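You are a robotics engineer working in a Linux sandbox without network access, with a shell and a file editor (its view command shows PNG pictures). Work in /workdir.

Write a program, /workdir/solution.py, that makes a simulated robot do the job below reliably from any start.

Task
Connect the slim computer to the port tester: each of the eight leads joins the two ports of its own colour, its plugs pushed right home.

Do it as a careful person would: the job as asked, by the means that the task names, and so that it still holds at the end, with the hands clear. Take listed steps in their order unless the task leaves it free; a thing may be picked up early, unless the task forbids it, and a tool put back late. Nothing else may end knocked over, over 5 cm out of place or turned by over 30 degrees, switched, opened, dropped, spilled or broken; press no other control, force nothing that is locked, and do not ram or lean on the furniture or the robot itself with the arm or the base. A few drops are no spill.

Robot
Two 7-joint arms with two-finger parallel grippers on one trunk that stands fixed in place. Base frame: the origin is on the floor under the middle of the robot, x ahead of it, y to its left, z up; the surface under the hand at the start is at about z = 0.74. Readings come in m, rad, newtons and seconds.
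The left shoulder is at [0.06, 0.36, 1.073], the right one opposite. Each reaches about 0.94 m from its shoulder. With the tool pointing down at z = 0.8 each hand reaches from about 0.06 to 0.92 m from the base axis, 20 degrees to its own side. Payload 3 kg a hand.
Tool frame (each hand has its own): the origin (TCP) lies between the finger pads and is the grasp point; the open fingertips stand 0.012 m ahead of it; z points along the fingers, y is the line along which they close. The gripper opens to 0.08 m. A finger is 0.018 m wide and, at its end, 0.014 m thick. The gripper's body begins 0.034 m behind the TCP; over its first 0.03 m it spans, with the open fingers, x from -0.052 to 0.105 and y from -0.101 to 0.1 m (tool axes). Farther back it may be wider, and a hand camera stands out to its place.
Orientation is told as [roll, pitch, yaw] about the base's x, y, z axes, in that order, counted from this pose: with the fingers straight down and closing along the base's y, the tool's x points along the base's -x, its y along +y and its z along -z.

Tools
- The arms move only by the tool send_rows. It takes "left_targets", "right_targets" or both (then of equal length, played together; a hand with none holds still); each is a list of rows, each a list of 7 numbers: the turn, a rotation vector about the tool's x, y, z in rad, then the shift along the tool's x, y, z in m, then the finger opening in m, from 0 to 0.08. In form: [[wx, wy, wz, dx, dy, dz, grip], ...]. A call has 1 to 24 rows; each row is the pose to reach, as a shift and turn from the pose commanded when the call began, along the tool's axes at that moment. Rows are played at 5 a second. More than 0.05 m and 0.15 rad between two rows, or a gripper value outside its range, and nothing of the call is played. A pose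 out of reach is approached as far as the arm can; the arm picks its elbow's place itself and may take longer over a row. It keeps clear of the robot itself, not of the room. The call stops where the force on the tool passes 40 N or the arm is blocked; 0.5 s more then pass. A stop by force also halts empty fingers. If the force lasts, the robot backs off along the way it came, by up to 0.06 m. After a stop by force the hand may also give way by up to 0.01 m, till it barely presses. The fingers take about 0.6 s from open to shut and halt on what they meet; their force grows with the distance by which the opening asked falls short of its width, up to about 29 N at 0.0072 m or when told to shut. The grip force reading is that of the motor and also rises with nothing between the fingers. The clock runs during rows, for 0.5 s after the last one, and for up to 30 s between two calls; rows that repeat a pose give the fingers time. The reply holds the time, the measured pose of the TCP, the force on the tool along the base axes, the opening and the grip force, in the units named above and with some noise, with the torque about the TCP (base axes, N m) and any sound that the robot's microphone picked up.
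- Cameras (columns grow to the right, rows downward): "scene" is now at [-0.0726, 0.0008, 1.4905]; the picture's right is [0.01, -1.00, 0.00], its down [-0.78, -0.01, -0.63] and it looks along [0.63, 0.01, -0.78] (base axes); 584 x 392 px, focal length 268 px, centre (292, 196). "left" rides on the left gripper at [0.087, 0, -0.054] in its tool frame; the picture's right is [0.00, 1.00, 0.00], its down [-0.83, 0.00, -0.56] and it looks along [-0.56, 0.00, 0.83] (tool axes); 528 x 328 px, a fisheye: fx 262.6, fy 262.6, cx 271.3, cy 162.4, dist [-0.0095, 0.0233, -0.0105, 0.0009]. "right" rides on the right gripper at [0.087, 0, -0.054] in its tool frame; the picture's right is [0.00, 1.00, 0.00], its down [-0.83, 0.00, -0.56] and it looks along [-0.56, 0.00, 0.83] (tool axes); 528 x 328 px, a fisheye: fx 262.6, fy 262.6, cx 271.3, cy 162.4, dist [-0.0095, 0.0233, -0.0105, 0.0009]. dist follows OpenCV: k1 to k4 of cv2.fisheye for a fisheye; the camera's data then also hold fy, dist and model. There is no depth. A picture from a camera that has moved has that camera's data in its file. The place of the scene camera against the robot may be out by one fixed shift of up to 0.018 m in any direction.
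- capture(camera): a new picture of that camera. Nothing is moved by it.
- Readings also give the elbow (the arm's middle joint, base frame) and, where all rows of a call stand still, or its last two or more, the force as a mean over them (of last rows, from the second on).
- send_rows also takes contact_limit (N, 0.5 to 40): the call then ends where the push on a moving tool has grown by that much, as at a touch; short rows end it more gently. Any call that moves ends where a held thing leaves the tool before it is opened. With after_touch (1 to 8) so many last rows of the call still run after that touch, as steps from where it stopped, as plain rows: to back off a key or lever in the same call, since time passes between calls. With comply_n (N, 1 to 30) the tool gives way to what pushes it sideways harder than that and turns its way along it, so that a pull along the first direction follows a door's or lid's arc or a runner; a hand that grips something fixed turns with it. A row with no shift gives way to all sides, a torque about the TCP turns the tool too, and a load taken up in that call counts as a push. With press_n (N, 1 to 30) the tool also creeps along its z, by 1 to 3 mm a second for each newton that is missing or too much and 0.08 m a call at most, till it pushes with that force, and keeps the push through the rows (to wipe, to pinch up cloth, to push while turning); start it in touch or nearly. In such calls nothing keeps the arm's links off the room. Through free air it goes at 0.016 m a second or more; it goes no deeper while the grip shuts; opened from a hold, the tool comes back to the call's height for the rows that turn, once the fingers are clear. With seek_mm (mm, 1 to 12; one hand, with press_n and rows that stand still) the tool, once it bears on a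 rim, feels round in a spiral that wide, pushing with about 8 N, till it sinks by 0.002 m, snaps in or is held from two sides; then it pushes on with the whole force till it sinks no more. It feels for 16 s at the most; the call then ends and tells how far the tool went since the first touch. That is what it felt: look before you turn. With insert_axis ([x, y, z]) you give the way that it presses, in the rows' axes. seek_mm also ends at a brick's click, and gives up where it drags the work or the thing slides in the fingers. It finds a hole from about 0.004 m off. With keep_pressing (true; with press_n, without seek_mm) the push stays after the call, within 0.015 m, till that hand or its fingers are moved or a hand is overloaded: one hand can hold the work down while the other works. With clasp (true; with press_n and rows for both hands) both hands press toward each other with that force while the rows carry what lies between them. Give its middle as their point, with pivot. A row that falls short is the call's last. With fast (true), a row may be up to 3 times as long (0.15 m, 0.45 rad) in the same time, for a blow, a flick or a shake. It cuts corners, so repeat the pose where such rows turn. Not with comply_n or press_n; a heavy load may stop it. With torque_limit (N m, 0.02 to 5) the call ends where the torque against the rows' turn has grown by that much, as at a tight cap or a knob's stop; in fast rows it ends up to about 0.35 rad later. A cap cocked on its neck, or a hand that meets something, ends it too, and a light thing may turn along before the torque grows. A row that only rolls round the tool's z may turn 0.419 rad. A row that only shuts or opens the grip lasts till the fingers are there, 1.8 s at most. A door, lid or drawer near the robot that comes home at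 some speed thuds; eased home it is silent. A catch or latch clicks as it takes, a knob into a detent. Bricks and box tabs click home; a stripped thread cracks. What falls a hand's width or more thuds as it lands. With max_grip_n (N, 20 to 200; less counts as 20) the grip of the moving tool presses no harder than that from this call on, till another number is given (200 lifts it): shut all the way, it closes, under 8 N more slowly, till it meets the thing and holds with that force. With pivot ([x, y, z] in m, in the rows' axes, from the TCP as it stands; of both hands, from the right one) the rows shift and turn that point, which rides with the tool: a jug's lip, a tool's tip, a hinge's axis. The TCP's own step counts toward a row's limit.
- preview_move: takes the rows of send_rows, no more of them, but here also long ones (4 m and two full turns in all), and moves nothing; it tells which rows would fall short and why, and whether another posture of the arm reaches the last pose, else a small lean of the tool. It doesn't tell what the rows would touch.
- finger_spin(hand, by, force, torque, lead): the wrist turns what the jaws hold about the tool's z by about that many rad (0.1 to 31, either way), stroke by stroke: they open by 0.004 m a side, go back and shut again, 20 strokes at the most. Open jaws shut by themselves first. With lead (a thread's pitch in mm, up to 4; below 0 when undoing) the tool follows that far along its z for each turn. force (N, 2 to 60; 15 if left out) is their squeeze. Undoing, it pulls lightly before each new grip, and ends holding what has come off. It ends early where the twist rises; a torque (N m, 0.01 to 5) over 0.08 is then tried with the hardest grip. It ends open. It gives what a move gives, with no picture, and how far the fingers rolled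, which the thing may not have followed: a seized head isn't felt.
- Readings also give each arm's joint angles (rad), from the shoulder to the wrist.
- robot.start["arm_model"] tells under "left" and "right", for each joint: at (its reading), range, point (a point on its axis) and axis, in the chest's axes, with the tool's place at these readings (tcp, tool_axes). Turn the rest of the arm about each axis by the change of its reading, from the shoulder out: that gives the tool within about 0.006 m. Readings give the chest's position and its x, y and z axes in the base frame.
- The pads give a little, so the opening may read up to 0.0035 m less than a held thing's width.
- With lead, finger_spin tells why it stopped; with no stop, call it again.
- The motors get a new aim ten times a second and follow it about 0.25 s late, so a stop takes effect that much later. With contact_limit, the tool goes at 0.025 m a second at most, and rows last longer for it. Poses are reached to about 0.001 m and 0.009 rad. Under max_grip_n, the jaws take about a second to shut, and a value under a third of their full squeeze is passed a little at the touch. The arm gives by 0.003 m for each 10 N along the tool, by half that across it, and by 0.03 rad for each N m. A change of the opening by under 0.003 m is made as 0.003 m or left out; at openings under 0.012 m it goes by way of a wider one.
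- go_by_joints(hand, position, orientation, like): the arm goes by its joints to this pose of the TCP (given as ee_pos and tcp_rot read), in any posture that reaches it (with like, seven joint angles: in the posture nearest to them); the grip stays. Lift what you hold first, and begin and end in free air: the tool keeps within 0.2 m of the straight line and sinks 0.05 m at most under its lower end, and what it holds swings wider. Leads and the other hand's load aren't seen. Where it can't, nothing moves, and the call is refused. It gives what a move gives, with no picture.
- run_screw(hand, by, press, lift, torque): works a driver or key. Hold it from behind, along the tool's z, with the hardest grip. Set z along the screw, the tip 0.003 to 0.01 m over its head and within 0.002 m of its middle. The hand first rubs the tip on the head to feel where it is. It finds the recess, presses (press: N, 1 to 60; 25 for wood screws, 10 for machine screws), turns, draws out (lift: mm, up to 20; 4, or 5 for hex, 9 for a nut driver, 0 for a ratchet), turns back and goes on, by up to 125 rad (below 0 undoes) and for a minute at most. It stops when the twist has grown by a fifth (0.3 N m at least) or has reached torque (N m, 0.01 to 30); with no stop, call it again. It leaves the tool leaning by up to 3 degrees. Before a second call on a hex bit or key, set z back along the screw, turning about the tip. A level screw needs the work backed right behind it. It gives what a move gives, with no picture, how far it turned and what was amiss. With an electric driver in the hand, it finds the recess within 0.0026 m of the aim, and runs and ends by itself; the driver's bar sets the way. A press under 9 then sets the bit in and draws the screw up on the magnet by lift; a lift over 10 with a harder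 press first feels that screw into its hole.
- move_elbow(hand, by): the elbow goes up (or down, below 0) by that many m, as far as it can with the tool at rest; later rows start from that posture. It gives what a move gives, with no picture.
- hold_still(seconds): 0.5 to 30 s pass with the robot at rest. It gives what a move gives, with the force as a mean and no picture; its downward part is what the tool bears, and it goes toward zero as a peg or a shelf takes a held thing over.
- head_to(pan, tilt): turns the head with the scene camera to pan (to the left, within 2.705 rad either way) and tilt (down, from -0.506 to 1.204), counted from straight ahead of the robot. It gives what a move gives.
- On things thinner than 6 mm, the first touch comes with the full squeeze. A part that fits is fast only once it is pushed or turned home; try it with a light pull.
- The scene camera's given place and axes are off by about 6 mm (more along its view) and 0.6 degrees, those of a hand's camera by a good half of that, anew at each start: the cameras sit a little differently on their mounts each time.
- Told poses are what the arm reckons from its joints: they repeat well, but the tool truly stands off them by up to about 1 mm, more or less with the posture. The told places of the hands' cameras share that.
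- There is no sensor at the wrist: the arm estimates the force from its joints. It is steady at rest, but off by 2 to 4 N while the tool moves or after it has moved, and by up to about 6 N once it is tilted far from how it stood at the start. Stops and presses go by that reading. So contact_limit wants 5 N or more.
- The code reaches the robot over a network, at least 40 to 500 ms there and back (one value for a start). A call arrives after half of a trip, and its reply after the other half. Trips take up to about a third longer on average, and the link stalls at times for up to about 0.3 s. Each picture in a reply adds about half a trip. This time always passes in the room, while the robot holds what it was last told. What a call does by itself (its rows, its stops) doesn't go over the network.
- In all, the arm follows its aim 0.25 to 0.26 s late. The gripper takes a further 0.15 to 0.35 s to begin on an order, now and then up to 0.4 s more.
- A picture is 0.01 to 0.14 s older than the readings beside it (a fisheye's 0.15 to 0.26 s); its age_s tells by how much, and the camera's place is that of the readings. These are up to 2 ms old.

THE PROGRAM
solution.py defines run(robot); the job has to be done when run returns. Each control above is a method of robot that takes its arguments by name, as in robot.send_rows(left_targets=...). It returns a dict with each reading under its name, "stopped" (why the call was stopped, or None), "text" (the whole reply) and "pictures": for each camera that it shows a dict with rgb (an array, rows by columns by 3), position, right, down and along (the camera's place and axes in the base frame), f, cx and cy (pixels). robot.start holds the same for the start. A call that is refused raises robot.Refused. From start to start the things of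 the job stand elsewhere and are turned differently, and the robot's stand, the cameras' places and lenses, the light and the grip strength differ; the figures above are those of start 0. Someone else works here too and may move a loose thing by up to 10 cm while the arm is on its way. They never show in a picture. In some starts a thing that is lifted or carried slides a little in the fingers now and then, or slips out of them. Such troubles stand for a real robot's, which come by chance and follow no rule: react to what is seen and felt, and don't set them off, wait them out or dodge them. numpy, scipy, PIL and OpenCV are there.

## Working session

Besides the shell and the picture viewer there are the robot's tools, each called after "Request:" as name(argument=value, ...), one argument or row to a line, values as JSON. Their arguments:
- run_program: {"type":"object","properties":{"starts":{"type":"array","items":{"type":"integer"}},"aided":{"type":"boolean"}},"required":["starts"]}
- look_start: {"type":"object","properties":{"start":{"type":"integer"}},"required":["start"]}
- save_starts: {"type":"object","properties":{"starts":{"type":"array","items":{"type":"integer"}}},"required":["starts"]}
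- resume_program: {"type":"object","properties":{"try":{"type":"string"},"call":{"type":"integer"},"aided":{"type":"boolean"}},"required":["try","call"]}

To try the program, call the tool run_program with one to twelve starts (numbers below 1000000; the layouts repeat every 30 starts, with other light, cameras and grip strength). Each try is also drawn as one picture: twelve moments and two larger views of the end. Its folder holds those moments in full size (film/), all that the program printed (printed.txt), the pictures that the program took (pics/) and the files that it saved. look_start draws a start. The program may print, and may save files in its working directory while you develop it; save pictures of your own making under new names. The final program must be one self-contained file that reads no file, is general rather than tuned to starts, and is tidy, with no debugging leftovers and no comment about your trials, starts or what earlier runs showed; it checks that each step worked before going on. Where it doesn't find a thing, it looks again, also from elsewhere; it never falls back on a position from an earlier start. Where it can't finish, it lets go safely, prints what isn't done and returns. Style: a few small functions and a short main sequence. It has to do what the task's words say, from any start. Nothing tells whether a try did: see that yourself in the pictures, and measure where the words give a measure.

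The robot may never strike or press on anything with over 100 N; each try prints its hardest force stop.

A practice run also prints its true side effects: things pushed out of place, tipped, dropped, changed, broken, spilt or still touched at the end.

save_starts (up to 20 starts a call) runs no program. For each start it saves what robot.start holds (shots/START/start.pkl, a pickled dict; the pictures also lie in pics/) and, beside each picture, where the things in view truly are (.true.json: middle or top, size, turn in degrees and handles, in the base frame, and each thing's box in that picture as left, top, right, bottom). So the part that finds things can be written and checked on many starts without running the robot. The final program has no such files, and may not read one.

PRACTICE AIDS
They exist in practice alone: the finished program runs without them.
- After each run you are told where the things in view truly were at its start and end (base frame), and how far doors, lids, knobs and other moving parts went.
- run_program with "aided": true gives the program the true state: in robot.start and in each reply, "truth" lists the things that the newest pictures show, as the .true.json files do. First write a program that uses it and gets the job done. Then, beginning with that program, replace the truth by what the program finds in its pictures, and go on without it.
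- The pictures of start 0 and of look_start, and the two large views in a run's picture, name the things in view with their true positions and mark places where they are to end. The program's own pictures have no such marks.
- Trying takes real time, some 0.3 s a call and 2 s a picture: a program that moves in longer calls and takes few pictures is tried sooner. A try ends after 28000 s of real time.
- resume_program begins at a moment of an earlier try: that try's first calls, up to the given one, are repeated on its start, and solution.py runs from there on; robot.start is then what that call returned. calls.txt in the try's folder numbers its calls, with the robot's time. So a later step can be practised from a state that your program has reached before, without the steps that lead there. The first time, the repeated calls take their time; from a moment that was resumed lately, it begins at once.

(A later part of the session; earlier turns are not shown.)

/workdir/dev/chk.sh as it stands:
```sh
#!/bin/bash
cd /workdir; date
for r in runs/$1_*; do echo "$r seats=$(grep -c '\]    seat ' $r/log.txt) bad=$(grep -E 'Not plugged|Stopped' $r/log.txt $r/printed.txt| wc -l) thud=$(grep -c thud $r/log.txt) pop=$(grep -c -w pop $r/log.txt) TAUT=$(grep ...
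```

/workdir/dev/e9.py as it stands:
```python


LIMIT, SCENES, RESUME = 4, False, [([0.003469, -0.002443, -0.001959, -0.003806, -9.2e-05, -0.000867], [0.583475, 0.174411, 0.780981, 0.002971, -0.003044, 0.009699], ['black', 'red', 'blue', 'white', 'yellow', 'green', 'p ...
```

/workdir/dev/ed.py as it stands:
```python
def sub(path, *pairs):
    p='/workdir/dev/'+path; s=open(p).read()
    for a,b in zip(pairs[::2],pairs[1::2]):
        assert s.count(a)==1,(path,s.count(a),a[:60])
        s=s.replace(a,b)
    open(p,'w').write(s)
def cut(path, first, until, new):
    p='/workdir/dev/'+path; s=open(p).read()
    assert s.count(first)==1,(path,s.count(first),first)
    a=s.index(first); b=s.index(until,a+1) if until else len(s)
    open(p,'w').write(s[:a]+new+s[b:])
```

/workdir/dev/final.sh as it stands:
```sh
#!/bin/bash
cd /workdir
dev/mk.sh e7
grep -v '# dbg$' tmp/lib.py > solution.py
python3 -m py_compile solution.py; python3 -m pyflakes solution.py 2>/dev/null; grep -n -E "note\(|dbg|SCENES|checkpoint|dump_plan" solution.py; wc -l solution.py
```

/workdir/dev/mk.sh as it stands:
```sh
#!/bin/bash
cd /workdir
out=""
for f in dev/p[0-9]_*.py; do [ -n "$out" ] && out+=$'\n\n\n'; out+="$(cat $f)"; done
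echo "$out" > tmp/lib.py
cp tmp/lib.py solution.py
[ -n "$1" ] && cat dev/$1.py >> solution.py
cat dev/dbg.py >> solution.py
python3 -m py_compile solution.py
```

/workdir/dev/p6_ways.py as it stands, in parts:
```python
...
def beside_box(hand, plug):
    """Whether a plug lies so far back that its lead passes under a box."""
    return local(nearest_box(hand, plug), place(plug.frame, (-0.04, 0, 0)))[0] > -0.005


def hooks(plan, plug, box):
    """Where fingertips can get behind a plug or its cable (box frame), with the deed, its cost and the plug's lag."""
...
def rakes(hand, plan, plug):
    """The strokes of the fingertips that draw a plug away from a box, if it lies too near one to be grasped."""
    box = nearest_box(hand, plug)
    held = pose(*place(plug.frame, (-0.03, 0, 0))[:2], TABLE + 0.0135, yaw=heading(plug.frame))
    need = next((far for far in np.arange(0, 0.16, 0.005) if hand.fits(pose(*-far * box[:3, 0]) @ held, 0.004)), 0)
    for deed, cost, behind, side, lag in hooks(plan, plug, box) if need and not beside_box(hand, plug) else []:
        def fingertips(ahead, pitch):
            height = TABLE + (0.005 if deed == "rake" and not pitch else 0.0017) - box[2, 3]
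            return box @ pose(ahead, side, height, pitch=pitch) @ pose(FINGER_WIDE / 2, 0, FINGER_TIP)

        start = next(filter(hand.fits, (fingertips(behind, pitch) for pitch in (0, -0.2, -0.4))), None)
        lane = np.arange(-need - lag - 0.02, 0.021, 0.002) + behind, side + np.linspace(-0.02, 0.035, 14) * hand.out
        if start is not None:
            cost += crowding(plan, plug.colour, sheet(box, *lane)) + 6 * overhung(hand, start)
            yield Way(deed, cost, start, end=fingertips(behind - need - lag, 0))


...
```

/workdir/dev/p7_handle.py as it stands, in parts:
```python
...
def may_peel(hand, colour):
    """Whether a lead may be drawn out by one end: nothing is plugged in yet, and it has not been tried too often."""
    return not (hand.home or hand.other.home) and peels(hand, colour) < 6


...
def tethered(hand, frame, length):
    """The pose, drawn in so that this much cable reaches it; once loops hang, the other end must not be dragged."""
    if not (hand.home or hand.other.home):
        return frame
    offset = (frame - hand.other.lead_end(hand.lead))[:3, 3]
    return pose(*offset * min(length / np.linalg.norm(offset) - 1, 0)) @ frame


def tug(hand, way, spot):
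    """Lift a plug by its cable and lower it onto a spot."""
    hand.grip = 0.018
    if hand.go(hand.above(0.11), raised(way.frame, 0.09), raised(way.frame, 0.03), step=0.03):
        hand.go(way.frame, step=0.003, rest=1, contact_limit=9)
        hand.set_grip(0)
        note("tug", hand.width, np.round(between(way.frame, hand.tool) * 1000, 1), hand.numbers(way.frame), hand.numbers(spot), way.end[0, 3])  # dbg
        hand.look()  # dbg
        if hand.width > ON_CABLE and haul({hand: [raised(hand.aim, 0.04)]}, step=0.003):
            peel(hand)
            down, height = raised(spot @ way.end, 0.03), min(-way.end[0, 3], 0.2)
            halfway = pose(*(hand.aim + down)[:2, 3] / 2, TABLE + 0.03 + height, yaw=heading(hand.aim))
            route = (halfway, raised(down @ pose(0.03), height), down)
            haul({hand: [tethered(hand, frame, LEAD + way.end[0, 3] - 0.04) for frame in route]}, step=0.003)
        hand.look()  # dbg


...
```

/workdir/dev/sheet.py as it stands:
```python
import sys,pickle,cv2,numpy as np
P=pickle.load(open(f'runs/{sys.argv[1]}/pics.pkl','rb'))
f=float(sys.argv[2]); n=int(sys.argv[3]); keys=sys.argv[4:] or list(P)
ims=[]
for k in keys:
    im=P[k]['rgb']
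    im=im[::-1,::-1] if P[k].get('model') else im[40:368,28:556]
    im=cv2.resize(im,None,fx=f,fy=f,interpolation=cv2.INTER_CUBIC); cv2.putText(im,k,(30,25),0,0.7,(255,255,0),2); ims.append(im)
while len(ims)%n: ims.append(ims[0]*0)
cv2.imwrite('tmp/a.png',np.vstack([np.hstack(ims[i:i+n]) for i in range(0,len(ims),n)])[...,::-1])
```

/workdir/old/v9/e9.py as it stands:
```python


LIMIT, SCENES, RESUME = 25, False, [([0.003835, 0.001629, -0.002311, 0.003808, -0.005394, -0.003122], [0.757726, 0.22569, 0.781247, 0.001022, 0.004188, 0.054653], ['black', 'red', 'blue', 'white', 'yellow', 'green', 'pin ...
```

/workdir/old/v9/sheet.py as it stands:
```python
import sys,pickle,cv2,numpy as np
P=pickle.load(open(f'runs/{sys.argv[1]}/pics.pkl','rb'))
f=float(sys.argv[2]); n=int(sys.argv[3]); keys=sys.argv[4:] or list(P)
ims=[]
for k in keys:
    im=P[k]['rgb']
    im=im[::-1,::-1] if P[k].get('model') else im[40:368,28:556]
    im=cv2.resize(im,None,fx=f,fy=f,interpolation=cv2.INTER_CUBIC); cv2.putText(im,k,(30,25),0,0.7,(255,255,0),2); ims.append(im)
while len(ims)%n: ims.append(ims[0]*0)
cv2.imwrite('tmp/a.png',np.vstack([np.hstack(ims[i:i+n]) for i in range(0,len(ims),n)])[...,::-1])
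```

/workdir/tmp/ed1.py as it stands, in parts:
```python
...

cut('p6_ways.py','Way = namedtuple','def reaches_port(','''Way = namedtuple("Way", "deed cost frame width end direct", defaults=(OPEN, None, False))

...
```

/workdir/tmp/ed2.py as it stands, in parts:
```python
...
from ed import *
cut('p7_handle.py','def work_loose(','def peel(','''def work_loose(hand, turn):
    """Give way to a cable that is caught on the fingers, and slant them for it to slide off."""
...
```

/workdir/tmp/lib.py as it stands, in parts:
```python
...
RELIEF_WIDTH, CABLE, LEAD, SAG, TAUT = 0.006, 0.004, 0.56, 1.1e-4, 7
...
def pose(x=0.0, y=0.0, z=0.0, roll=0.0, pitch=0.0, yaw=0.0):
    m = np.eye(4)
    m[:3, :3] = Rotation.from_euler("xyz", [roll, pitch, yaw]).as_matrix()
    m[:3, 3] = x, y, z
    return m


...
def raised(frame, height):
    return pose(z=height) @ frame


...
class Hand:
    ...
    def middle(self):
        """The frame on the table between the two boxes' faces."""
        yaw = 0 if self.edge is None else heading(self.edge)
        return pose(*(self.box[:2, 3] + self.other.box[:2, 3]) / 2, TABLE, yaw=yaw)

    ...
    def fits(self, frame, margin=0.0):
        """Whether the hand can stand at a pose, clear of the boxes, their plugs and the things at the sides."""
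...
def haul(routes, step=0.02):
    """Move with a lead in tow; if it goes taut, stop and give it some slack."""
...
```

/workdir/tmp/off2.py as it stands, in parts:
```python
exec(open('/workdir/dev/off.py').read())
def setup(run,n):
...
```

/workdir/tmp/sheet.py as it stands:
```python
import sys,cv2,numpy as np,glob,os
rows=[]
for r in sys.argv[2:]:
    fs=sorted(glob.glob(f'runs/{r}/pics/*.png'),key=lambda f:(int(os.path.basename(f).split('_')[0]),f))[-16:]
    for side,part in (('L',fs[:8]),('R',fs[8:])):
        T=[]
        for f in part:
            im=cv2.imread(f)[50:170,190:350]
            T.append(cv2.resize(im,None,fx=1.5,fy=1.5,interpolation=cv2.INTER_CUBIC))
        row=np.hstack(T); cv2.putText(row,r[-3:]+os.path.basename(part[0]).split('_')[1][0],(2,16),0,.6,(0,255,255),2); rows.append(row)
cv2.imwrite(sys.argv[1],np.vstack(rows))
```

```bash
cd /workdir && python3 - <<'E'
import sys; sys.path.insert(0,'/workdir/dev')
from ed import *
sub('p6_ways.py', '''    for deed, cost, behind, side, lag in hooks(plan, plug, box) if need and not beside_box(hand, plug) else []:
''','''    to_peel = beside_box(hand, plug) and may_peel(hand, plug.colour)
    for deed, cost, behind, side, lag in hooks(plan, plug, box) if need and not to_peel else []:
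''')
sub('p7_handle.py', '''def tug(hand, way, spot):
''','''def short_of_boxes(hand, frame):
    """The pose, drawn back as far as it takes for the hand to stay clear of the boxes."""
    options = (pose(*-back * hand.middle()[:3, 0]) @ frame for back in np.arange(0, 0.15, 0.01))
    return next((option for option in options if hand.fits(option, 0.01)), frame)


def tug(hand, way, spot):
''')
sub('p7_handle.py', '''            route = (halfway, raised(down @ pose(0.03), height), down)
            haul({hand: [tethered(hand, frame, LEAD + way.end[0, 3] - 0.04) for frame in route]}, step=0.003)
''','''            route = (tethered(hand, frame, LEAD + way.end[0, 3] - 0.04)
                     for frame in (halfway, raised(down @ pose(0.03), height), down))
            haul({hand: [short_of_boxes(hand, frame) for frame in route]}, step=0.003)
''')
E
dev/mk.sh e7; python3 tmp/off2.py; grep -n "def may_peel" -A3 dev/p*.py
```

```text
249 [0.687 0.217 0.744] 0.77 1.1197994947433472 202 0.4384595271560415 True
[[ 0.658  0.618  0.594  0.585  0.579  0.57   0.558  0.552  0.54   0.54   0.552  0.597  0.63 ]
 [ 0.189  0.199  0.193  0.166  0.136  0.106  0.082  0.055  0.007 -0.047 -0.077 -0.092 -0.098]] [0.    0.042 0.066 0.093 0.124 0.155 0.181 0.209 0.258 0.313 0.345 0.393 0.426]
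comb 5.48 [0.604 0.186 0.756] 0.13
comb 5.6 [0.598 0.159 0.756] 0.13
comb 11.72 [0.597 0.143 0.755] 0.13
comb 11.84 [0.591 0.121 0.755] 0.13
comb 11.96 [0.588 0.104 0.754] 0.13
comb 12.08 [0.582 0.085 0.754] 0.13
260 [0.687 0.218 0.744] 0.83 1.0542383193969727 180 0.43449560949318944 True
[[ 0.66   0.594  0.588  0.579  0.573  0.561  0.552  0.543  0.537  0.549  0.591  0.618]
 [ 0.188  0.196  0.175  0.148  0.118  0.091  0.064  0.022 -0.029 -0.068 -0.089 -0.095]] [0.    0.067 0.08  0.108 0.138 0.168 0.196 0.239 0.29  0.331 0.382 0.41 ]
comb 5.48 [0.605 0.183 0.756] 0.13
comb 5.6 [0.598 0.158 0.756] 0.13
comb 11.72 [0.595 0.137 0.755] 0.13
comb 11.84 [0.594 0.12  0.754] 0.13
comb 11.96 [0.588 0.102 0.754] 0.13
comb 12.08 [0.582 0.083 0.754] 0.13
288 [0.688 0.217 0.744] 0.77 1.0779980421066284 174 0.43665389101095464 True
[[ 0.659  0.598  0.589  0.583  0.577  0.565  0.556  0.544  0.538  0.541  0.556  0.601  0.628]
 [ 0.189  0.199  0.181  0.157  0.124  0.1    0.076  0.034 -0.017 -0.053 -0.08  -0.092 -0.098]] [0.    0.063 0.077 0.101 0.134 0.16  0.186 0.23  0.281 0.317 0.347 0.394 0.422]
comb 11.72 [0.598 0.141 0.755] 0.12
comb 11.84 [0.592 0.121 0.755] 0.12
comb 11.96 [0.588 0.102 0.754] 0.12
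comb 12.08 [0.582 0.084 0.754] 0.12
dev/p7_handle.py:104:def may_peel(hand, colour):
dev/p7_handle.py-105-    """Whether a lead may be drawn out by one end: nothing is plugged in yet, and it has not been tried too often."""
dev/p7_handle.py-106-    return not (hand.home or hand.other.home) and peels(hand, colour) < 6
dev/p7_handle.py-107-
```

```bash
cd /workdir && cat dev/res.sh; dev/res.sh 059_start471 922 90; tail -30 solution.py
```

```text
#!/bin/bash
# res.sh RUN CALL LIMIT : build for resuming at a checkpoint
cd /workdir
R=$(grep "CHECKPOINT $2 " runs/$1/log.txt | sed "s/.*CHECKPOINT $2 //")
[ -z "$R" ] && { echo no such checkpoint; exit 1; }
printf "\n\nLIMIT, SCENES, RESUME = $3, False, %s\n" "$R" > dev/e9.py
dev/mk.sh e9
def run(robot):
    try: _run(_Spy(robot))
    except Exception: _print(_tb.format_exc()[-1500:])
    finally: _pk.dump(_PICS, open("pics.pkl", "wb"))
print = note
def dump_plan(plan, plugs):
    im = np.uint8(np.clip(plan.rgb / plan.sum, 0, 255)).copy()
    tints = np.array([k.tint for k in KINDS.values()]); tints[0] = (0, 1.4, 1.4)
    im2 = np.uint8(np.clip(plan.like @ tints * 170, 0, 255))
    im = np.ascontiguousarray(im[::-1, ::-1]); im2 = np.ascontiguousarray(im2[::-1, ::-1])
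    for p in plugs:
        kd = KINDS[p.colour]
        uv = np.array(im.shape[1::-1]) - 1 - plan.cells(place(p.frame, [(0, kd.width / 2, 0), (-kd.body, kd.width / 2, 0), (-kd.body, -kd.width / 2, 0), (0, -kd.width / 2, 0), (kd.tip, 0, 0)]))
        cv2.polylines(im2, [np.int32(uv * 8)], True, (255, 255, 255), 1, cv2.LINE_AA, 3)
        cv2.putText(im2, f"{p.colour[:3]}{p.score:.2f}", tuple(np.int32(uv[0] + (-20, -12))), 0, .4, (255, 255, 255), 1)
    tag = "s" if plan.step > 0.0009 else "e"
    cv2.imwrite(f"{tag}{len(_PICS):03d}.jpg", np.hstack([im, im2])[..., ::-1], [1, 92])
def snap_scene(hand):
    if SCENES: hand.robot.capture(camera="scene")
def checkpoint(hands):
    note("CHECKPOINT", _STATE["calls"], [(h.mount.round(6).tolist(), h.numbers(h.box).round(6).tolist(), h.order, sorted(h.home)) for h in hands])
def resumed(hands):
    if not RESUME: return False
    for h, (m, b, o, home) in zip(hands, RESUME):
        h.mount, h.box, h.order, h.home = np.array(m), pose(*b), o, set(home); h.first_box = h.box
    return True
_find_box = find_box
MOST_STEPS = LIMIT
def find_box(hand):
    if not resumed((hand, hand.other) if hand.side == "left" else (hand.other, hand)): _find_box(hand)
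```

Request:
resume_program(
  try="059_start471",
  call=922,
)

```text
start 471: the program ran to its end; ended at 3307 s after 618 calls; force stops 1, the hardest at 40 N; side effects: none; picture: runs/060_start471/film.png
truly, at the start (base frame, m): black test lead middle [0.4, -0.165, 0.744]; black test plug middle [0.396, 0.138, 0.746], turned 8.0 degrees; black test plug middle [0.395, -0.468, 0.746], turned 180.0 degrees; red test lead middle [0.448, 0.018, 0.743]; red test plug middle [0.425, 0.319, 0.745], turned 4.0 degrees; red test plug middle [0.483, -0.282, 0.748], turned -168.0 degrees; blue test lead middle [0.658, -0.02, 0.742]; blue test plug middle [0.694, 0.28, 0.744], turned -6.0 degrees; blue test plug middle [0.622, -0.32, 0.744], turned 173.0 degrees; white test lead middle [0.394, -0.024, 0.743]; white test plug middle [0.376, 0.277, 0.744], turned 4.0 degrees; white test plug middle [0.408, -0.325, 0.744], turned -177.0 degrees; yellow test lead middle [0.553, -0.103, 0.743]; yellow test plug middle [0.518, 0.192, 0.746], turned -9.0 degrees; yellow test plug middle [0.583, -0.403, 0.746], turned -173.0 degrees; green test lead middle [0.643, -0.137, 0.743]
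truly, at the end (base frame, m): black test lead middle [0.556, -0.054, 0.77]; black test plug middle [0.633, 0.15, 0.782], turned -82.0 degrees; black test plug middle [0.651, -0.153, 0.782], turned -89.0 degrees; red test lead middle [0.523, -0.075, 0.753]; red test plug middle [0.638, 0.12, 0.782], turned -82.0 degrees; red test plug middle [0.653, -0.214, 0.782], turned -86.0 degrees; blue test lead middle [0.552, -0.071, 0.778]; blue test plug middle [0.651, -0.123, 0.782], turned 92.0 degrees; blue test plug middle [0.641, 0.091, 0.782], turned 97.0 degrees; white test lead middle [0.539, -0.064, 0.763]; white test plug middle [0.645, 0.061, 0.782], turned -84.0 degrees; white test plug middle [0.655, -0.273, 0.782], turned -89.0 degrees; yellow test lead middle [0.552, -0.075, 0.755]; yellow test plug middle [0.651, 0.032, 0.782], turned -85.0 degrees; yellow test plug middle [0.655, -0.184, 0.782], turned -87.0 degrees; green test lead middle [0.539, -0.155, 0.759]
```

```bash
cd /workdir; dev/chk.sh 060; grep -E "JOB|pushed|TAUT|PRESS|NO WAY" runs/060_start471/log.txt | cut -c1-150 | head -70; dev/final.sh; cp solution.py old/final_b.py; mkdir -p old/v17; cp dev/p[0-9]_*.py old/v17/; diff old/final_a.py solution.py
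```

```text
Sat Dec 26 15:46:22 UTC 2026
runs/060_start471 seats=26 bad=0 thud=0 pop=1 TAUT=0 CAUGHT=0 PRESS=0 jobs=18 maxgap=0.6
[17 t=1968 p10] JOB left blue comb 5.48
[71 t=2069 p34] JOB left yellow move 2.38
[99 t=2133 p44] JOB left yellow insert 0.0
[128 t=2181 p47] pushed left yellow (0, 0) 0.0 {'snap'}
[146 t=2229 p55] JOB right blue tug 4.11
[168 t=2302 p61]   end blue left 1.39 [-0.028 -0.308  2.48 ] NO WAY
[169 t=2308 p61] JOB right blue move 2.0
[183 t=2335 p67]   end blue left 1.38 [-0.01 -0.3   2.49] NO WAY
[184 t=2342 p67] JOB right blue move 2.89
[198 t=2369 p73]   end blue left 1.37 [-0.013 -0.298  2.49 ] NO WAY
[199 t=2376 p73] JOB right blue move 3.66
[213 t=2403 p79]   end blue left 1.38 [-0.014 -0.298  2.52 ] NO WAY
[214 t=2409 p79] JOB right blue move 4.43
[235 t=2451 p89] JOB right white insert 1.0
[244 t=2466 p91] JOB left white insert 0.21
[271 t=2515 p94] pushed right white (0, 0) 0.6 {'snap'}
[291 t=2558 p95] pushed left white (0, 0) -1.2 {'snap'}
[310 t=2607 p103] JOB left black insert 0.21
[323 t=2630 p105] JOB right black insert 0.0
[351 t=2679 p108] pushed left black (0, 0) 2.6 {'snap'}
[372 t=2729 p109] pushed right black (0, 0) 1.5 {'snap'}
[390 t=2770 p117] JOB left blue move 1.2
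[411 t=2827 p127] JOB left blue move 2.06
[432 t=2883 p137] JOB left blue tug 2.66
[461 t=2977 p147] JOB left blue move 2.89
[491 t=3054 p157] JOB right blue insert 3.2
[501 t=3070 p160] JOB left blue insert 1.81
[529 t=3120 p163] pushed left blue (0, 0) 0.6 {'snap'}
[571 t=3227 p166] pushed right blue (0, 0) 2.0 {'snap'}
1602 solution.py
474c474,481
<     """The plug, flat or on its edge, fitted to its outline in several views; its score is the share of it found."""
---
>     """The plug fitted to its outline in several views; its score is the share of the outline that is found.
> 
>     It is taken to lie flat or on its edge, unless it fits far better propped up halfway between.
>     """
>     def best_fit(*guesses):
>         fits = (fit_outline(views, plug._replace(frame=plug.frame @ guess)) for guess in guesses)
>         return max(fits, key=lambda fit: fit.score)
> 
476,478c483,487
<     guesses = [pose(0.002), pose(-0.004)] + [pose(z=(kind.width - kind.height) / 2, roll=np.pi / 2)] * (not kind.round)
<     fits = [fit_outline(views, plug._replace(frame=plug.frame @ guess)) for guess in guesses]
<     return max(fits, key=lambda fit: fit.score)
---
>     if kind.round:
>         return best_fit(pose(0.002), pose(-0.004))
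>     lying = best_fit(pose(0.002), pose(-0.004), pose(z=(kind.width - kind.height) / 2, roll=np.pi / 2))
>     propped = best_fit(*(pose(z=0.35 * kind.width - 0.15 * kind.height, roll=roll) for roll in (-0.8, 0.8)))
>     return propped if propped.score > lying.score + 0.12 else lying
1011c1020,1021
<     for deed, cost, behind, side, lag in hooks(plan, plug, box) if need and not beside_box(hand, plug) else []:
---
>     to_peel = beside_box(hand, plug) and may_peel(hand, plug.colour)
>     for deed, cost, behind, side, lag in hooks(plan, plug, box) if need and not to_peel else []:
1202,1203c1212,1213
<     """The pose, drawn in so that this much cable reaches it if the lead's other end is home."""
<     if hand.lead not in hand.other.home:
---
>     """The pose, drawn in so that this much cable reaches it; once loops hang, the other end must not be dragged."""
>     if not (hand.home or hand.other.home):
1208a1219,1224
> def short_of_boxes(hand, frame):
>     """The pose, drawn back as far as it takes for the hand to stay clear of the boxes."""
>     options = (pose(*-back * hand.middle()[:3, 0]) @ frame for back in np.arange(0, 0.15, 0.01))
>     return next((option for option in options if hand.fits(option, 0.01)), frame)
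> 
> 
1219,1220c1235,1237
<             route = (halfway, raised(down @ pose(0.03), height), down)
<             haul({hand: [tethered(hand, frame, LEAD + way.end[0, 3] - 0.04) for frame in route]}, step=0.003)
---
>             route = (tethered(hand, frame, LEAD + way.end[0, 3] - 0.04)
>                      for frame in (halfway, raised(down @ pose(0.03), height), down))
>             haul({hand: [short_of_boxes(hand, frame) for frame in route]}, step=0.003)
1393c1410
< MOST_STEPS = 60
---
> MOST_STEPS = 90
1576,1578c1593,1595
<         for _ in range(MOST_STEPS):
<             if not advance(hands):
<                 break
---
>         if all(advance(hands) for _ in range(MOST_STEPS)):
>             for hand in hands:
>                 inspect(hand)
```

Request:
run_program(
  starts=[390,392,393,395,396,397,398,399,400,401],
)

```text
start 390: the program ran to its end; ended at 1748 s after 835 calls; force stops 0; side effects: none; picture: runs/061_start390/film.png
truly, at the start (base frame, m): black test lead middle [0.322, 0.001, 0.742]; black test plug middle [0.313, 0.305, 0.746], turned 2.0 degrees; black test plug middle [0.331, -0.302, 0.746], turned -178.0 degrees; red test lead middle [0.451, 0.037, 0.744]; red test plug middle [0.427, 0.338, 0.745], turned 5.0 degrees; red test plug middle [0.49, -0.261, 0.746], turned -165.0 degrees; blue test lead middle [0.522, 0.017, 0.742]; blue test plug middle [0.509, 0.319, 0.744], turned 3.0 degrees; blue test plug middle [0.536, -0.285, 0.744], turned -177.0 degrees; white test lead middle [0.349, 0.093, 0.742]; white test plug middle [0.346, 0.395, 0.744], turned 1.0 degrees; white test plug middle [0.352, -0.21, 0.744], turned -179.0 degrees; yellow test lead middle [0.463, -0.037, 0.743]; yellow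 test plug middle [0.453, 0.266, 0.746], turned 3.0 degrees; yellow test plug middle [0.471, -0.338, 0.746], turned -177.0 degrees; green test lead middle [0.572, 0.007, 0.742]
truly, at the end (base frame, m): black test lead middle [0.473, 0.104, 0.76]; black test plug middle [0.606, 0.288, 0.782], turned -93.0 degrees; black test plug middle [0.603, -0.047, 0.782], turned -96.0 degrees; red test lead middle [0.486, 0.048, 0.764]; red test plug middle [0.606, 0.258, 0.782], turned -92.0 degrees; red test plug middle [0.597, -0.107, 0.782], turned 85.0 degrees; blue test lead middle [0.501, 0.043, 0.756]; blue test plug middle [0.604, 0.228, 0.782], turned -92.0 degrees; blue test plug middle [0.606, -0.018, 0.782], turned -94.0 degrees; white test lead middle [0.467, 0.027, 0.76]; white test plug middle [0.603, 0.198, 0.782], turned -93.0 degrees; white test plug middle [0.591, -0.167, 0.782], turned -96.0 degrees; yellow test lead middle [0.488, 0.005, 0.759]; yellow test plug middle [0.605, 0.168, 0.782], turned -92.0 degrees; yellow test plug middle [0.603, -0.078, 0.782], turned -94.0 degrees; green test lead middle [0.495, -0.013, 0.759]

start 392: the program ran to its end; ended at 1553 s after 749 calls; force stops 0; side effects: none; picture: runs/061_start392/film.png
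truly, at the start (base frame, m): black test lead middle [0.325, -0.091, 0.742]; black test plug middle [0.318, 0.212, 0.746], turned 1.0 degrees; black test plug middle [0.333, -0.395, 0.746], turned -179.0 degrees; red test lead middle [0.415, -0.025, 0.743]; red test plug middle [0.413, 0.277, 0.745], turned 0.0 degrees; red test plug middle [0.434, -0.326, 0.746], turned -168.0 degrees; blue test lead middle [0.501, -0.103, 0.742]; blue test plug middle [0.51, 0.199, 0.744], turned -2.0 degrees; blue test plug middle [0.492, -0.405, 0.744], turned 178.0 degrees; white test lead middle [0.353, 0.016, 0.742]; white test plug middle [0.341, 0.318, 0.744], turned 2.0 degrees; white test plug middle [0.365, -0.286, 0.744], turned -178.0 degrees; yellow test lead middle [0.578, -0.178, 0.742]; yellow test plug middle [0.578, 0.125, 0.746], turned 0.0 degrees; yellow test plug middle [0.578, -0.482, 0.746], turned 180.0 degrees; green test lead middle [0.542, 0.01, 0.742]
truly, at the end (base frame, m): black test lead middle [0.463, 0.039, 0.759]; black test plug middle [0.599, 0.216, 0.782], turned -90.0 degrees; black test plug middle [0.599, -0.108, 0.782], turned -99.0 degrees; red test lead middle [0.471, -0.015, 0.758]; red test plug middle [0.599, 0.186, 0.782], turned -91.0 degrees; red test plug middle [0.591, -0.168, 0.782], turned -98.0 degrees; blue test lead middle [0.484, -0.015, 0.757]; blue test plug middle [0.599, 0.156, 0.782], turned -91.0 degrees; blue test plug middle [0.604, -0.079, 0.782], turned -99.0 degrees; white test lead middle [0.457, -0.037, 0.757]; white test plug middle [0.598, 0.126, 0.782], turned -91.0 degrees; white test plug middle [0.582, -0.227, 0.782], turned -99.0 degrees; yellow test lead middle [0.486, -0.053, 0.755]; yellow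 test plug middle [0.601, 0.097, 0.782], turned -91.0 degrees; yellow test plug middle [0.598, -0.139, 0.782], turned -97.0 degrees; green test lead middle [0.484, -0.064, 0.753]

start 393: the program ran to its end; ended at 1757 s after 792 calls; force stops 0; side effects: none; picture: runs/061_start393/film.png
truly, at the start (base frame, m): black test lead middle [0.474, -0.029, 0.743]; black test plug middle [0.495, 0.27, 0.746], turned -1.0 degrees; black test plug middle [0.485, -0.329, 0.746], turned -178.0 degrees; red test lead middle [0.577, -0.011, 0.742]; red test plug middle [0.581, 0.291, 0.745], turned -1.0 degrees; red test plug middle [0.573, -0.314, 0.745], turned 179.0 degrees; blue test lead middle [0.654, -0.047, 0.742]; blue test plug middle [0.66, 0.255, 0.744], turned -1.0 degrees; blue test plug middle [0.649, -0.35, 0.744], turned 179.0 degrees; white test lead middle [0.489, 0.009, 0.742]; white test plug middle [0.465, 0.31, 0.744], turned 6.0 degrees; white test plug middle [0.514, -0.292, 0.744], turned -180.0 degrees; yellow test lead middle [0.693, -0.13, 0.742]; yellow test plug middle [0.729, 0.172, 0.746], turned -7.0 degrees; yellow test plug middle [0.657, -0.431, 0.746], turned 173.0 degrees; green test lead middle [0.749, -0.051, 0.742]
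truly, at the end (base frame, m): black test lead middle [0.613, 0.059, 0.758]; black test plug middle [0.759, 0.225, 0.782], turned -90.0 degrees; black test plug middle [0.743, -0.099, 0.782], turned -88.0 degrees; red test lead middle [0.628, -0.001, 0.757]; red test plug middle [0.76, 0.195, 0.782], turned -90.0 degrees; red test plug middle [0.746, -0.159, 0.782], turned -87.0 degrees; blue test lead middle [0.649, -0.004, 0.758]; blue test plug middle [0.759, 0.165, 0.782], turned -90.0 degrees; blue test plug middle [0.742, -0.069, 0.782], turned -87.0 degrees; white test lead middle [0.622, -0.043, 0.763]; white test plug middle [0.759, 0.135, 0.782], turned -90.0 degrees; white test plug middle [0.748, -0.218, 0.782], turned -88.0 degrees; yellow test lead middle [0.666, -0.054, 0.757]; yellow test plug middle [0.762, 0.105, 0.782], turned -91.0 degrees; yellow test plug middle [0.748, -0.129, 0.782], turned -87.0 degrees; green test lead middle [0.663, -0.063, 0.754]

start 395: the program ran to its end; ended at 1697 s after 814 calls; force stops 0; side effects: none; picture: runs/061_start395/film.png
truly, at the start (base frame, m): black test lead middle [0.316, -0.015, 0.742]; black test plug middle [0.312, 0.289, 0.746], turned 1.0 degrees; black test plug middle [0.319, -0.319, 0.746], turned -179.0 degrees; red test lead middle [0.397, 0.177, 0.743]; red test plug middle [0.376, 0.478, 0.745], turned 4.0 degrees; red test plug middle [0.454, -0.115, 0.746], turned -155.0 degrees; blue test lead middle [0.545, 0.159, 0.744]; blue test plug middle [0.561, 0.46, 0.744], turned -4.0 degrees; blue test plug middle [0.516, -0.141, 0.744], turned 170.0 degrees; white test lead middle [0.349, 0.126, 0.742]; white test plug middle [0.328, 0.428, 0.744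], turned 4.0 degrees; white test plug middle [0.37, -0.175, 0.744], turned -176.0 degrees; yellow test lead middle [0.549, -0.018, 0.742]; yellow test plug middle [0.558, 0.283, 0.746], turned 4.0 degrees; yellow test plug middle [0.526, -0.32, 0.746], turned 176.0 degrees; green test lead middle [0.585, 0.066, 0.742]
truly, at the end (base frame, m): black test lead middle [0.471, 0.15, 0.758]; black test plug middle [0.608, 0.002, 0.783], turned -92.0 degrees; red test lead middle [0.488, 0.116, 0.755]; red test plug middle [0.607, -0.058, 0.782], turned -92.0 degrees; blue test lead middle [0.493, 0.124, 0.757]; blue test plug middle [0.61, 0.265, 0.782], turned -91.0 degrees; blue test plug middle [0.609, 0.032, 0.782], turned -91.0 degrees; white test lead middle [0.476, 0.065, 0.758]; white test plug middle [0.61, 0.235, 0.782], turned -90.0 degrees; white test plug middle [0.606, -0.118, 0.782], turned -91.0 degrees; yellow test lead middle [0.531, 0.01, 0.757]; yellow test plug middle [0.613, 0.205, 0.782], turned -90.0 degrees; yellow test plug middle [0.611, -0.028, 0.782], turned -91.0 degrees; green test lead middle [0.504, 0.026, 0.755]; green test plug middle [0.612, 0.175, 0.782], turned -90.0 degrees; green test plug middle [0.607, -0.178, 0.782], turned -91.0 degrees

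start 396: the program ran to its end; ended at 1796 s after 847 calls; force stops 1, the hardest at 40 N; side effects: none; picture: runs/061_start396/film.png
truly, at the start (base frame, m): black test lead middle [0.445, -0.103, 0.743]; black test plug middle [0.44, 0.198, 0.746], turned 1.0 degrees; black test plug middle [0.467, -0.403, 0.746], turned -178.0 degrees; red test lead middle [0.528, 0.005, 0.742]; red test plug middle [0.537, 0.308, 0.745], turned -2.0 degrees; red test plug middle [0.518, -0.297, 0.745], turned 178.0 degrees; blue test lead middle [0.656, -0.088, 0.742]; blue test plug middle [0.618, 0.211, 0.744], turned 9.0 degrees; blue test plug middle [0.698, -0.386, 0.744], turned -174.0 degrees; white test lead middle [0.448, 0.03, 0.743]; white test plug middle [0.446, 0.332, 0.744], turned 2.0 degrees; white test plug middle [0.47, -0.27, 0.745], turned -166.0 degrees; yellow test lead middle [0.607, -0.073, 0.742]; yellow test plug middle [0.568, 0.227, 0.746], turned 8.0 degrees; yellow test plug middle [0.646, -0.373, 0.746], turned -172.0 degrees; green test lead middle [0.664, -0.001, 0.743]
truly, at the end (base frame, m): black test lead middle [0.55, 0.019, 0.76]; black test plug middle [0.672, 0.217, 0.782], turned -82.0 degrees; black test plug middle [0.692, -0.107, 0.782], turned -87.0 degrees; red test lead middle [0.56, -0.003, 0.757]; red test plug middle [0.677, 0.187, 0.782], turned -82.0 degrees; red test plug middle [0.696, -0.167, 0.782], turned -88.0 degrees; blue test lead middle [0.574, -0.024, 0.758]; blue test plug middle [0.681, 0.157, 0.782], turned -82.0 degrees; blue test plug middle [0.691, -0.078, 0.782], turned -85.0 degrees; white test lead middle [0.601, -0.033, 0.773]; white test plug middle [0.685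, 0.128, 0.783], turned 98.0 degrees; white test plug middle [0.699, -0.227, 0.782], turned 93.0 degrees; yellow test lead middle [0.574, -0.057, 0.755]; yellow test plug middle [0.693, 0.099, 0.782], turned -82.0 degrees; yellow test plug middle [0.697, -0.138, 0.782], turned -85.0 degrees; green test lead middle [0.573, -0.118, 0.758]

start 397: the program ran to its end; ended at 1750 s after 828 calls; force stops 0; side effects: none; picture: runs/061_start397/film.png
truly, at the start (base frame, m): black test lead middle [0.382, -0.02, 0.742]; black test plug middle [0.376, 0.283, 0.746], turned 1.0 degrees; black test plug middle [0.387, -0.324, 0.746], turned -179.0 degrees; red test lead middle [0.464, 0.116, 0.742]; red test plug middle [0.44, 0.417, 0.745], turned 5.0 degrees; red test plug middle [0.489, -0.186, 0.745], turned -175.0 degrees; blue test lead middle [0.578, -0.048, 0.742]; blue test plug middle [0.568, 0.255, 0.744], turned 2.0 degrees; blue test plug middle [0.588, -0.35, 0.744], turned -178.0 degrees; white test lead middle [0.424, 0.036, 0.742]; white test plug middle [0.423, 0.339, 0.744], turned 0.0 degrees; white test plug middle [0.424, -0.266, 0.744], turned -180.0 degrees; yellow test lead middle [0.524, 0.012, 0.743]; yellow test plug middle [0.56, 0.311, 0.746], turned -17.0 degrees; yellow test plug middle [0.523, -0.291, 0.746], turned -179.0 degrees; green test lead middle [0.617, -0.014, 0.742]
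truly, at the end (base frame, m): black test lead middle [0.528, 0.076, 0.758]; black test plug middle [0.657, 0.268, 0.782], turned -91.0 degrees; black test plug middle [0.657, -0.063, 0.782], turned -89.0 degrees; red test lead middle [0.539, 0.046, 0.754]; red test plug middle [0.657, 0.237, 0.782], turned -90.0 degrees; red test plug middle [0.658, -0.122, 0.782], turned -91.0 degrees; blue test lead middle [0.557, 0.03, 0.759]; blue test plug middle [0.656, 0.208, 0.782], turned -91.0 degrees; blue test plug middle [0.657, -0.033, 0.782], turned -89.0 degrees; white test lead middle [0.527, 0.001, 0.759]; white test plug middle [0.655, 0.178, 0.782], turned -91.0 degrees; white test plug middle [0.659, -0.183, 0.781], turned -90.0 degrees; yellow test lead middle [0.546, 0.019, 0.758]; yellow test plug middle [0.658, 0.148, 0.782], turned -92.0 degrees; yellow test plug middle [0.661, -0.093, 0.782], turned -89.0 degrees; green test lead middle [0.577, -0.034, 0.754]

start 398: the program ran to its end; ended at 1761 s after 821 calls; force stops 0; side effects: none; picture: runs/061_start398/film.png
truly, at the start (base frame, m): black test lead middle [0.496, 0.045, 0.744]; black test plug middle [0.493, 0.346, 0.746], turned 6.0 degrees; black test plug middle [0.487, -0.254, 0.746], turned -175.0 degrees; red test lead middle [0.562, 0.148, 0.742]; red test plug middle [0.538, 0.449, 0.745], turned 5.0 degrees; red test plug middle [0.586, -0.154, 0.745], turned -175.0 degrees; blue test lead middle [0.666, 0.109, 0.742]; blue test plug middle [0.678, 0.411, 0.744], turned -2.0 degrees; blue test plug middle [0.654, -0.194, 0.744], turned 178.0 degrees; white test lead middle [0.498, 0.123, 0.743]; white test plug middle [0.479, 0.422, 0.744], turned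 -3.0 degrees; white test plug middle [0.509, -0.176, 0.744], turned 175.0 degrees; yellow test lead middle [0.694, -0.041, 0.743]; yellow test plug middle [0.727, 0.259, 0.746], turned -12.0 degrees; yellow test plug middle [0.664, -0.342, 0.746], turned 174.0 degrees; green test lead middle [0.701, 0.175, 0.743]
truly, at the end (base frame, m): black test lead middle [0.619, 0.121, 0.762]; black test plug middle [0.738, 0.33, 0.782], turned -86.0 degrees; black test plug middle [0.736, -0.007, 0.782], turned -86.0 degrees; red test lead middle [0.625, 0.109, 0.754]; red test plug middle [0.74, 0.3, 0.782], turned -87.0 degrees; red test plug middle [0.742, -0.067, 0.782], turned -85.0 degrees; blue test lead middle [0.629, 0.103, 0.756]; blue test plug middle [0.742, 0.27, 0.782], turned -87.0 degrees; blue test plug middle [0.735, 0.023, 0.782], turned -85.0 degrees; white test lead middle [0.623, 0.076, 0.762]; white test plug middle [0.744, 0.24, 0.782], turned -87.0 degrees; white test plug middle [0.747, -0.127, 0.782], turned -86.0 degrees; yellow test lead middle [0.651, 0.016, 0.757]; yellow test plug middle [0.749, 0.21, 0.782], turned -87.0 degrees; yellow test plug middle [0.742, -0.037, 0.782], turned -85.0 degrees; green test lead middle [0.639, 0.027, 0.758]

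start 399: the program ran to its end; ended at 1818 s after 802 calls; force stops 0; side effects: none; picture: runs/061_start399/film.png
truly, at the start (base frame, m): black test lead middle [0.474, 0.053, 0.742]; black test plug middle [0.465, 0.357, 0.746], turned 2.0 degrees; black test plug middle [0.483, -0.251, 0.746], turned -178.0 degrees; red test lead middle [0.617, 0.057, 0.743]; red test plug middle [0.583, 0.357, 0.745], turned 6.0 degrees; red test plug middle [0.645, -0.243, 0.745], turned -174.0 degrees; blue test lead middle [0.688, 0.01, 0.742]; blue test plug middle [0.666, 0.312, 0.744], turned 5.0 degrees; blue test plug middle [0.711, -0.291, 0.744], turned -176.0 degrees; white test lead middle [0.503, 0.123, 0.742]; white test plug middle [0.493, 0.425, 0.744], turned 2.0 degrees; white test plug middle [0.513, -0.18, 0.744], turned -178.0 degrees; yellow test lead middle [0.621, -0.011, 0.742]; yellow test plug middle [0.62, 0.29, 0.746], turned 1.0 degrees; yellow test plug middle [0.621, -0.313, 0.746], turned -180.0 degrees; green test lead middle [0.695, 0.157, 0.743]
truly, at the end (base frame, m): black test lead middle [0.593, 0.142, 0.757]; black test plug middle [0.712, 0.332, 0.782], turned -90.0 degrees; black test plug middle [0.74, 0.0, 0.782], turned -89.0 degrees; red test lead middle [0.617, 0.089, 0.756]; red test plug middle [0.713, 0.302, 0.782], turned -89.0 degrees; red test plug middle [0.742, -0.06, 0.782], turned -87.0 degrees; blue test lead middle [0.65, 0.087, 0.756]; blue test plug middle [0.713, 0.272, 0.782], turned -89.0 degrees; blue test plug middle [0.74, 0.03, 0.782], turned -88.0 degrees; white test lead middle [0.599, 0.064, 0.758]; white test plug middle [0.714, 0.242, 0.782], turned -89.0 degrees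; white test plug middle [0.743, -0.12, 0.782], turned -89.0 degrees; yellow test lead middle [0.624, 0.059, 0.754]; yellow test plug middle [0.717, 0.212, 0.782], turned -90.0 degrees; yellow test plug middle [0.744, -0.03, 0.782], turned -89.0 degrees; green test lead middle [0.64, 0.038, 0.76]

start 400: the program ran to its end; ended at 1933 s after 876 calls; force stops 0; side effects: none; picture: runs/061_start400/film.png
truly, at the start (base frame, m): black test lead middle [0.395, -0.147, 0.743]; black test plug middle [0.335, 0.15, 0.746], turned 16.0 degrees; black test plug middle [0.434, -0.447, 0.746], turned -172.0 degrees; red test lead middle [0.433, 0.007, 0.742]; red test plug middle [0.443, 0.309, 0.745], turned -2.0 degrees; red test plug middle [0.439, -0.295, 0.745], turned -173.0 degrees; blue test lead middle [0.517, -0.105, 0.742]; blue test plug middle [0.515, 0.198, 0.744], turned 0.0 degrees; blue test plug middle [0.52, -0.407, 0.744], turned -180.0 degrees; white test lead middle [0.365, 0.016, 0.743]; white test plug middle [0.36, 0.307, 0.744], turned 16.0 degrees; white test plug middle [0.357, -0.279, 0.744], turned 179.0 degrees; yellow test lead middle [0.467, -0.067, 0.742]; yellow test plug middle [0.452, 0.236, 0.746], turned 3.0 degrees; yellow test plug middle [0.482, -0.37, 0.746], turned -177.0 degrees; green test lead middle [0.566, 0.033, 0.742]
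truly, at the end (base frame, m): black test lead middle [0.47, 0.018, 0.756]; black test plug middle [0.589, 0.206, 0.782], turned -85.0 degrees; black test plug middle [0.593, -0.108, 0.782], turned -99.0 degrees; red test lead middle [0.471, -0.005, 0.755]; red test plug middle [0.592, 0.176, 0.782], turned -85.0 degrees; red test plug middle [0.583, -0.167, 0.782], turned -100.0 degrees; blue test lead middle [0.484, 0.006, 0.757]; blue test plug middle [0.595, 0.146, 0.782], turned -85.0 degrees; blue test plug middle [0.599, -0.078, 0.782], turned 81.0 degrees; white test lead middle [0.468, -0.03, 0.757]; white test plug middle [0.597, 0.116, 0.782], turned -85.0 degrees; white test plug middle [0.573, -0.226, 0.782], turned -101.0 degrees; yellow test lead middle [0.489, -0.073, 0.754]; yellow test plug middle [0.603, 0.086, 0.782], turned -85.0 degrees; yellow test plug middle [0.592, -0.138, 0.782], turned -99.0 degrees; green test lead middle [0.461, -0.079, 0.758]

start 401: the program ran to its end; ended at 1777 s after 832 calls; force stops 0; side effects: none; picture: runs/061_start401/film.png
truly, at the start (base frame, m): black test lead middle [0.42, 0.01, 0.742]; black test plug middle [0.43, 0.313, 0.746], turned -2.0 degrees; black test plug middle [0.411, -0.294, 0.746], turned 178.0 degrees; red test lead middle [0.528, 0.067, 0.742]; red test plug middle [0.541, 0.369, 0.745], turned -2.0 degrees; red test plug middle [0.515, -0.236, 0.745], turned 178.0 degrees; blue test lead middle [0.618, 0.001, 0.743]; blue test plug middle [0.614, 0.303, 0.744], turned 0.0 degrees; blue test plug middle [0.627, -0.301, 0.744], turned -179.0 degrees; white test lead middle [0.47, 0.054, 0.742]; white test plug middle [0.492, 0.353, 0.744], turned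 -2.0 degrees; white test plug middle [0.448, -0.242, 0.744], turned -170.0 degrees; yellow test lead middle [0.56, -0.047, 0.742]; yellow test plug middle [0.569, 0.257, 0.746], turned -2.0 degrees; yellow test plug middle [0.551, -0.35, 0.746], turned 178.0 degrees; green test lead middle [0.653, 0.03, 0.743]
truly, at the end (base frame, m): black test lead middle [0.556, 0.087, 0.757]; black test plug middle [0.664, 0.268, 0.782], turned -82.0 degrees; black test plug middle [0.696, -0.055, 0.782], turned -90.0 degrees; red test lead middle [0.561, 0.058, 0.754]; red test plug middle [0.669, 0.238, 0.782], turned -81.0 degrees; red test plug middle [0.695, -0.114, 0.782], turned -94.0 degrees; blue test lead middle [0.577, 0.033, 0.761]; blue test plug middle [0.674, 0.209, 0.782], turned -81.0 degrees; blue test plug middle [0.699, -0.025, 0.782], turned -92.0 degrees; white test lead middle [0.559, 0.017, 0.757]; white test plug middle [0.679, 0.179, 0.782], turned -82.0 degrees; white test plug middle [0.692, -0.175, 0.782], turned -91.0 degrees; yellow test lead middle [0.587, -0.022, 0.757]; yellow test plug middle [0.686, 0.15, 0.782], turned -82.0 degrees; yellow test plug middle [0.699, -0.085, 0.782], turned -92.0 degrees; green test lead middle [0.572, -0.027, 0.759]
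```

```bash
cd /workdir; for s in 390 392 393 395 396 397 398 399 400 401; do echo "$s: [$(cat runs/061_start$s/printed.txt)]"; done; python3 tmp/sheet.py tmp/s61a.png 061_start390 061_start392 061_start393 061_start395 061_start396; python3 tmp/sheet.py tmp/s61b.png 061_start397 061_start398 061_start399 061_start400 061_start401; cmp solution.py old/final_b.py
```

```text
390: []
392: []
393: []
395: []
396: []
397: []
398: []
399: []
400: []
401: []
```

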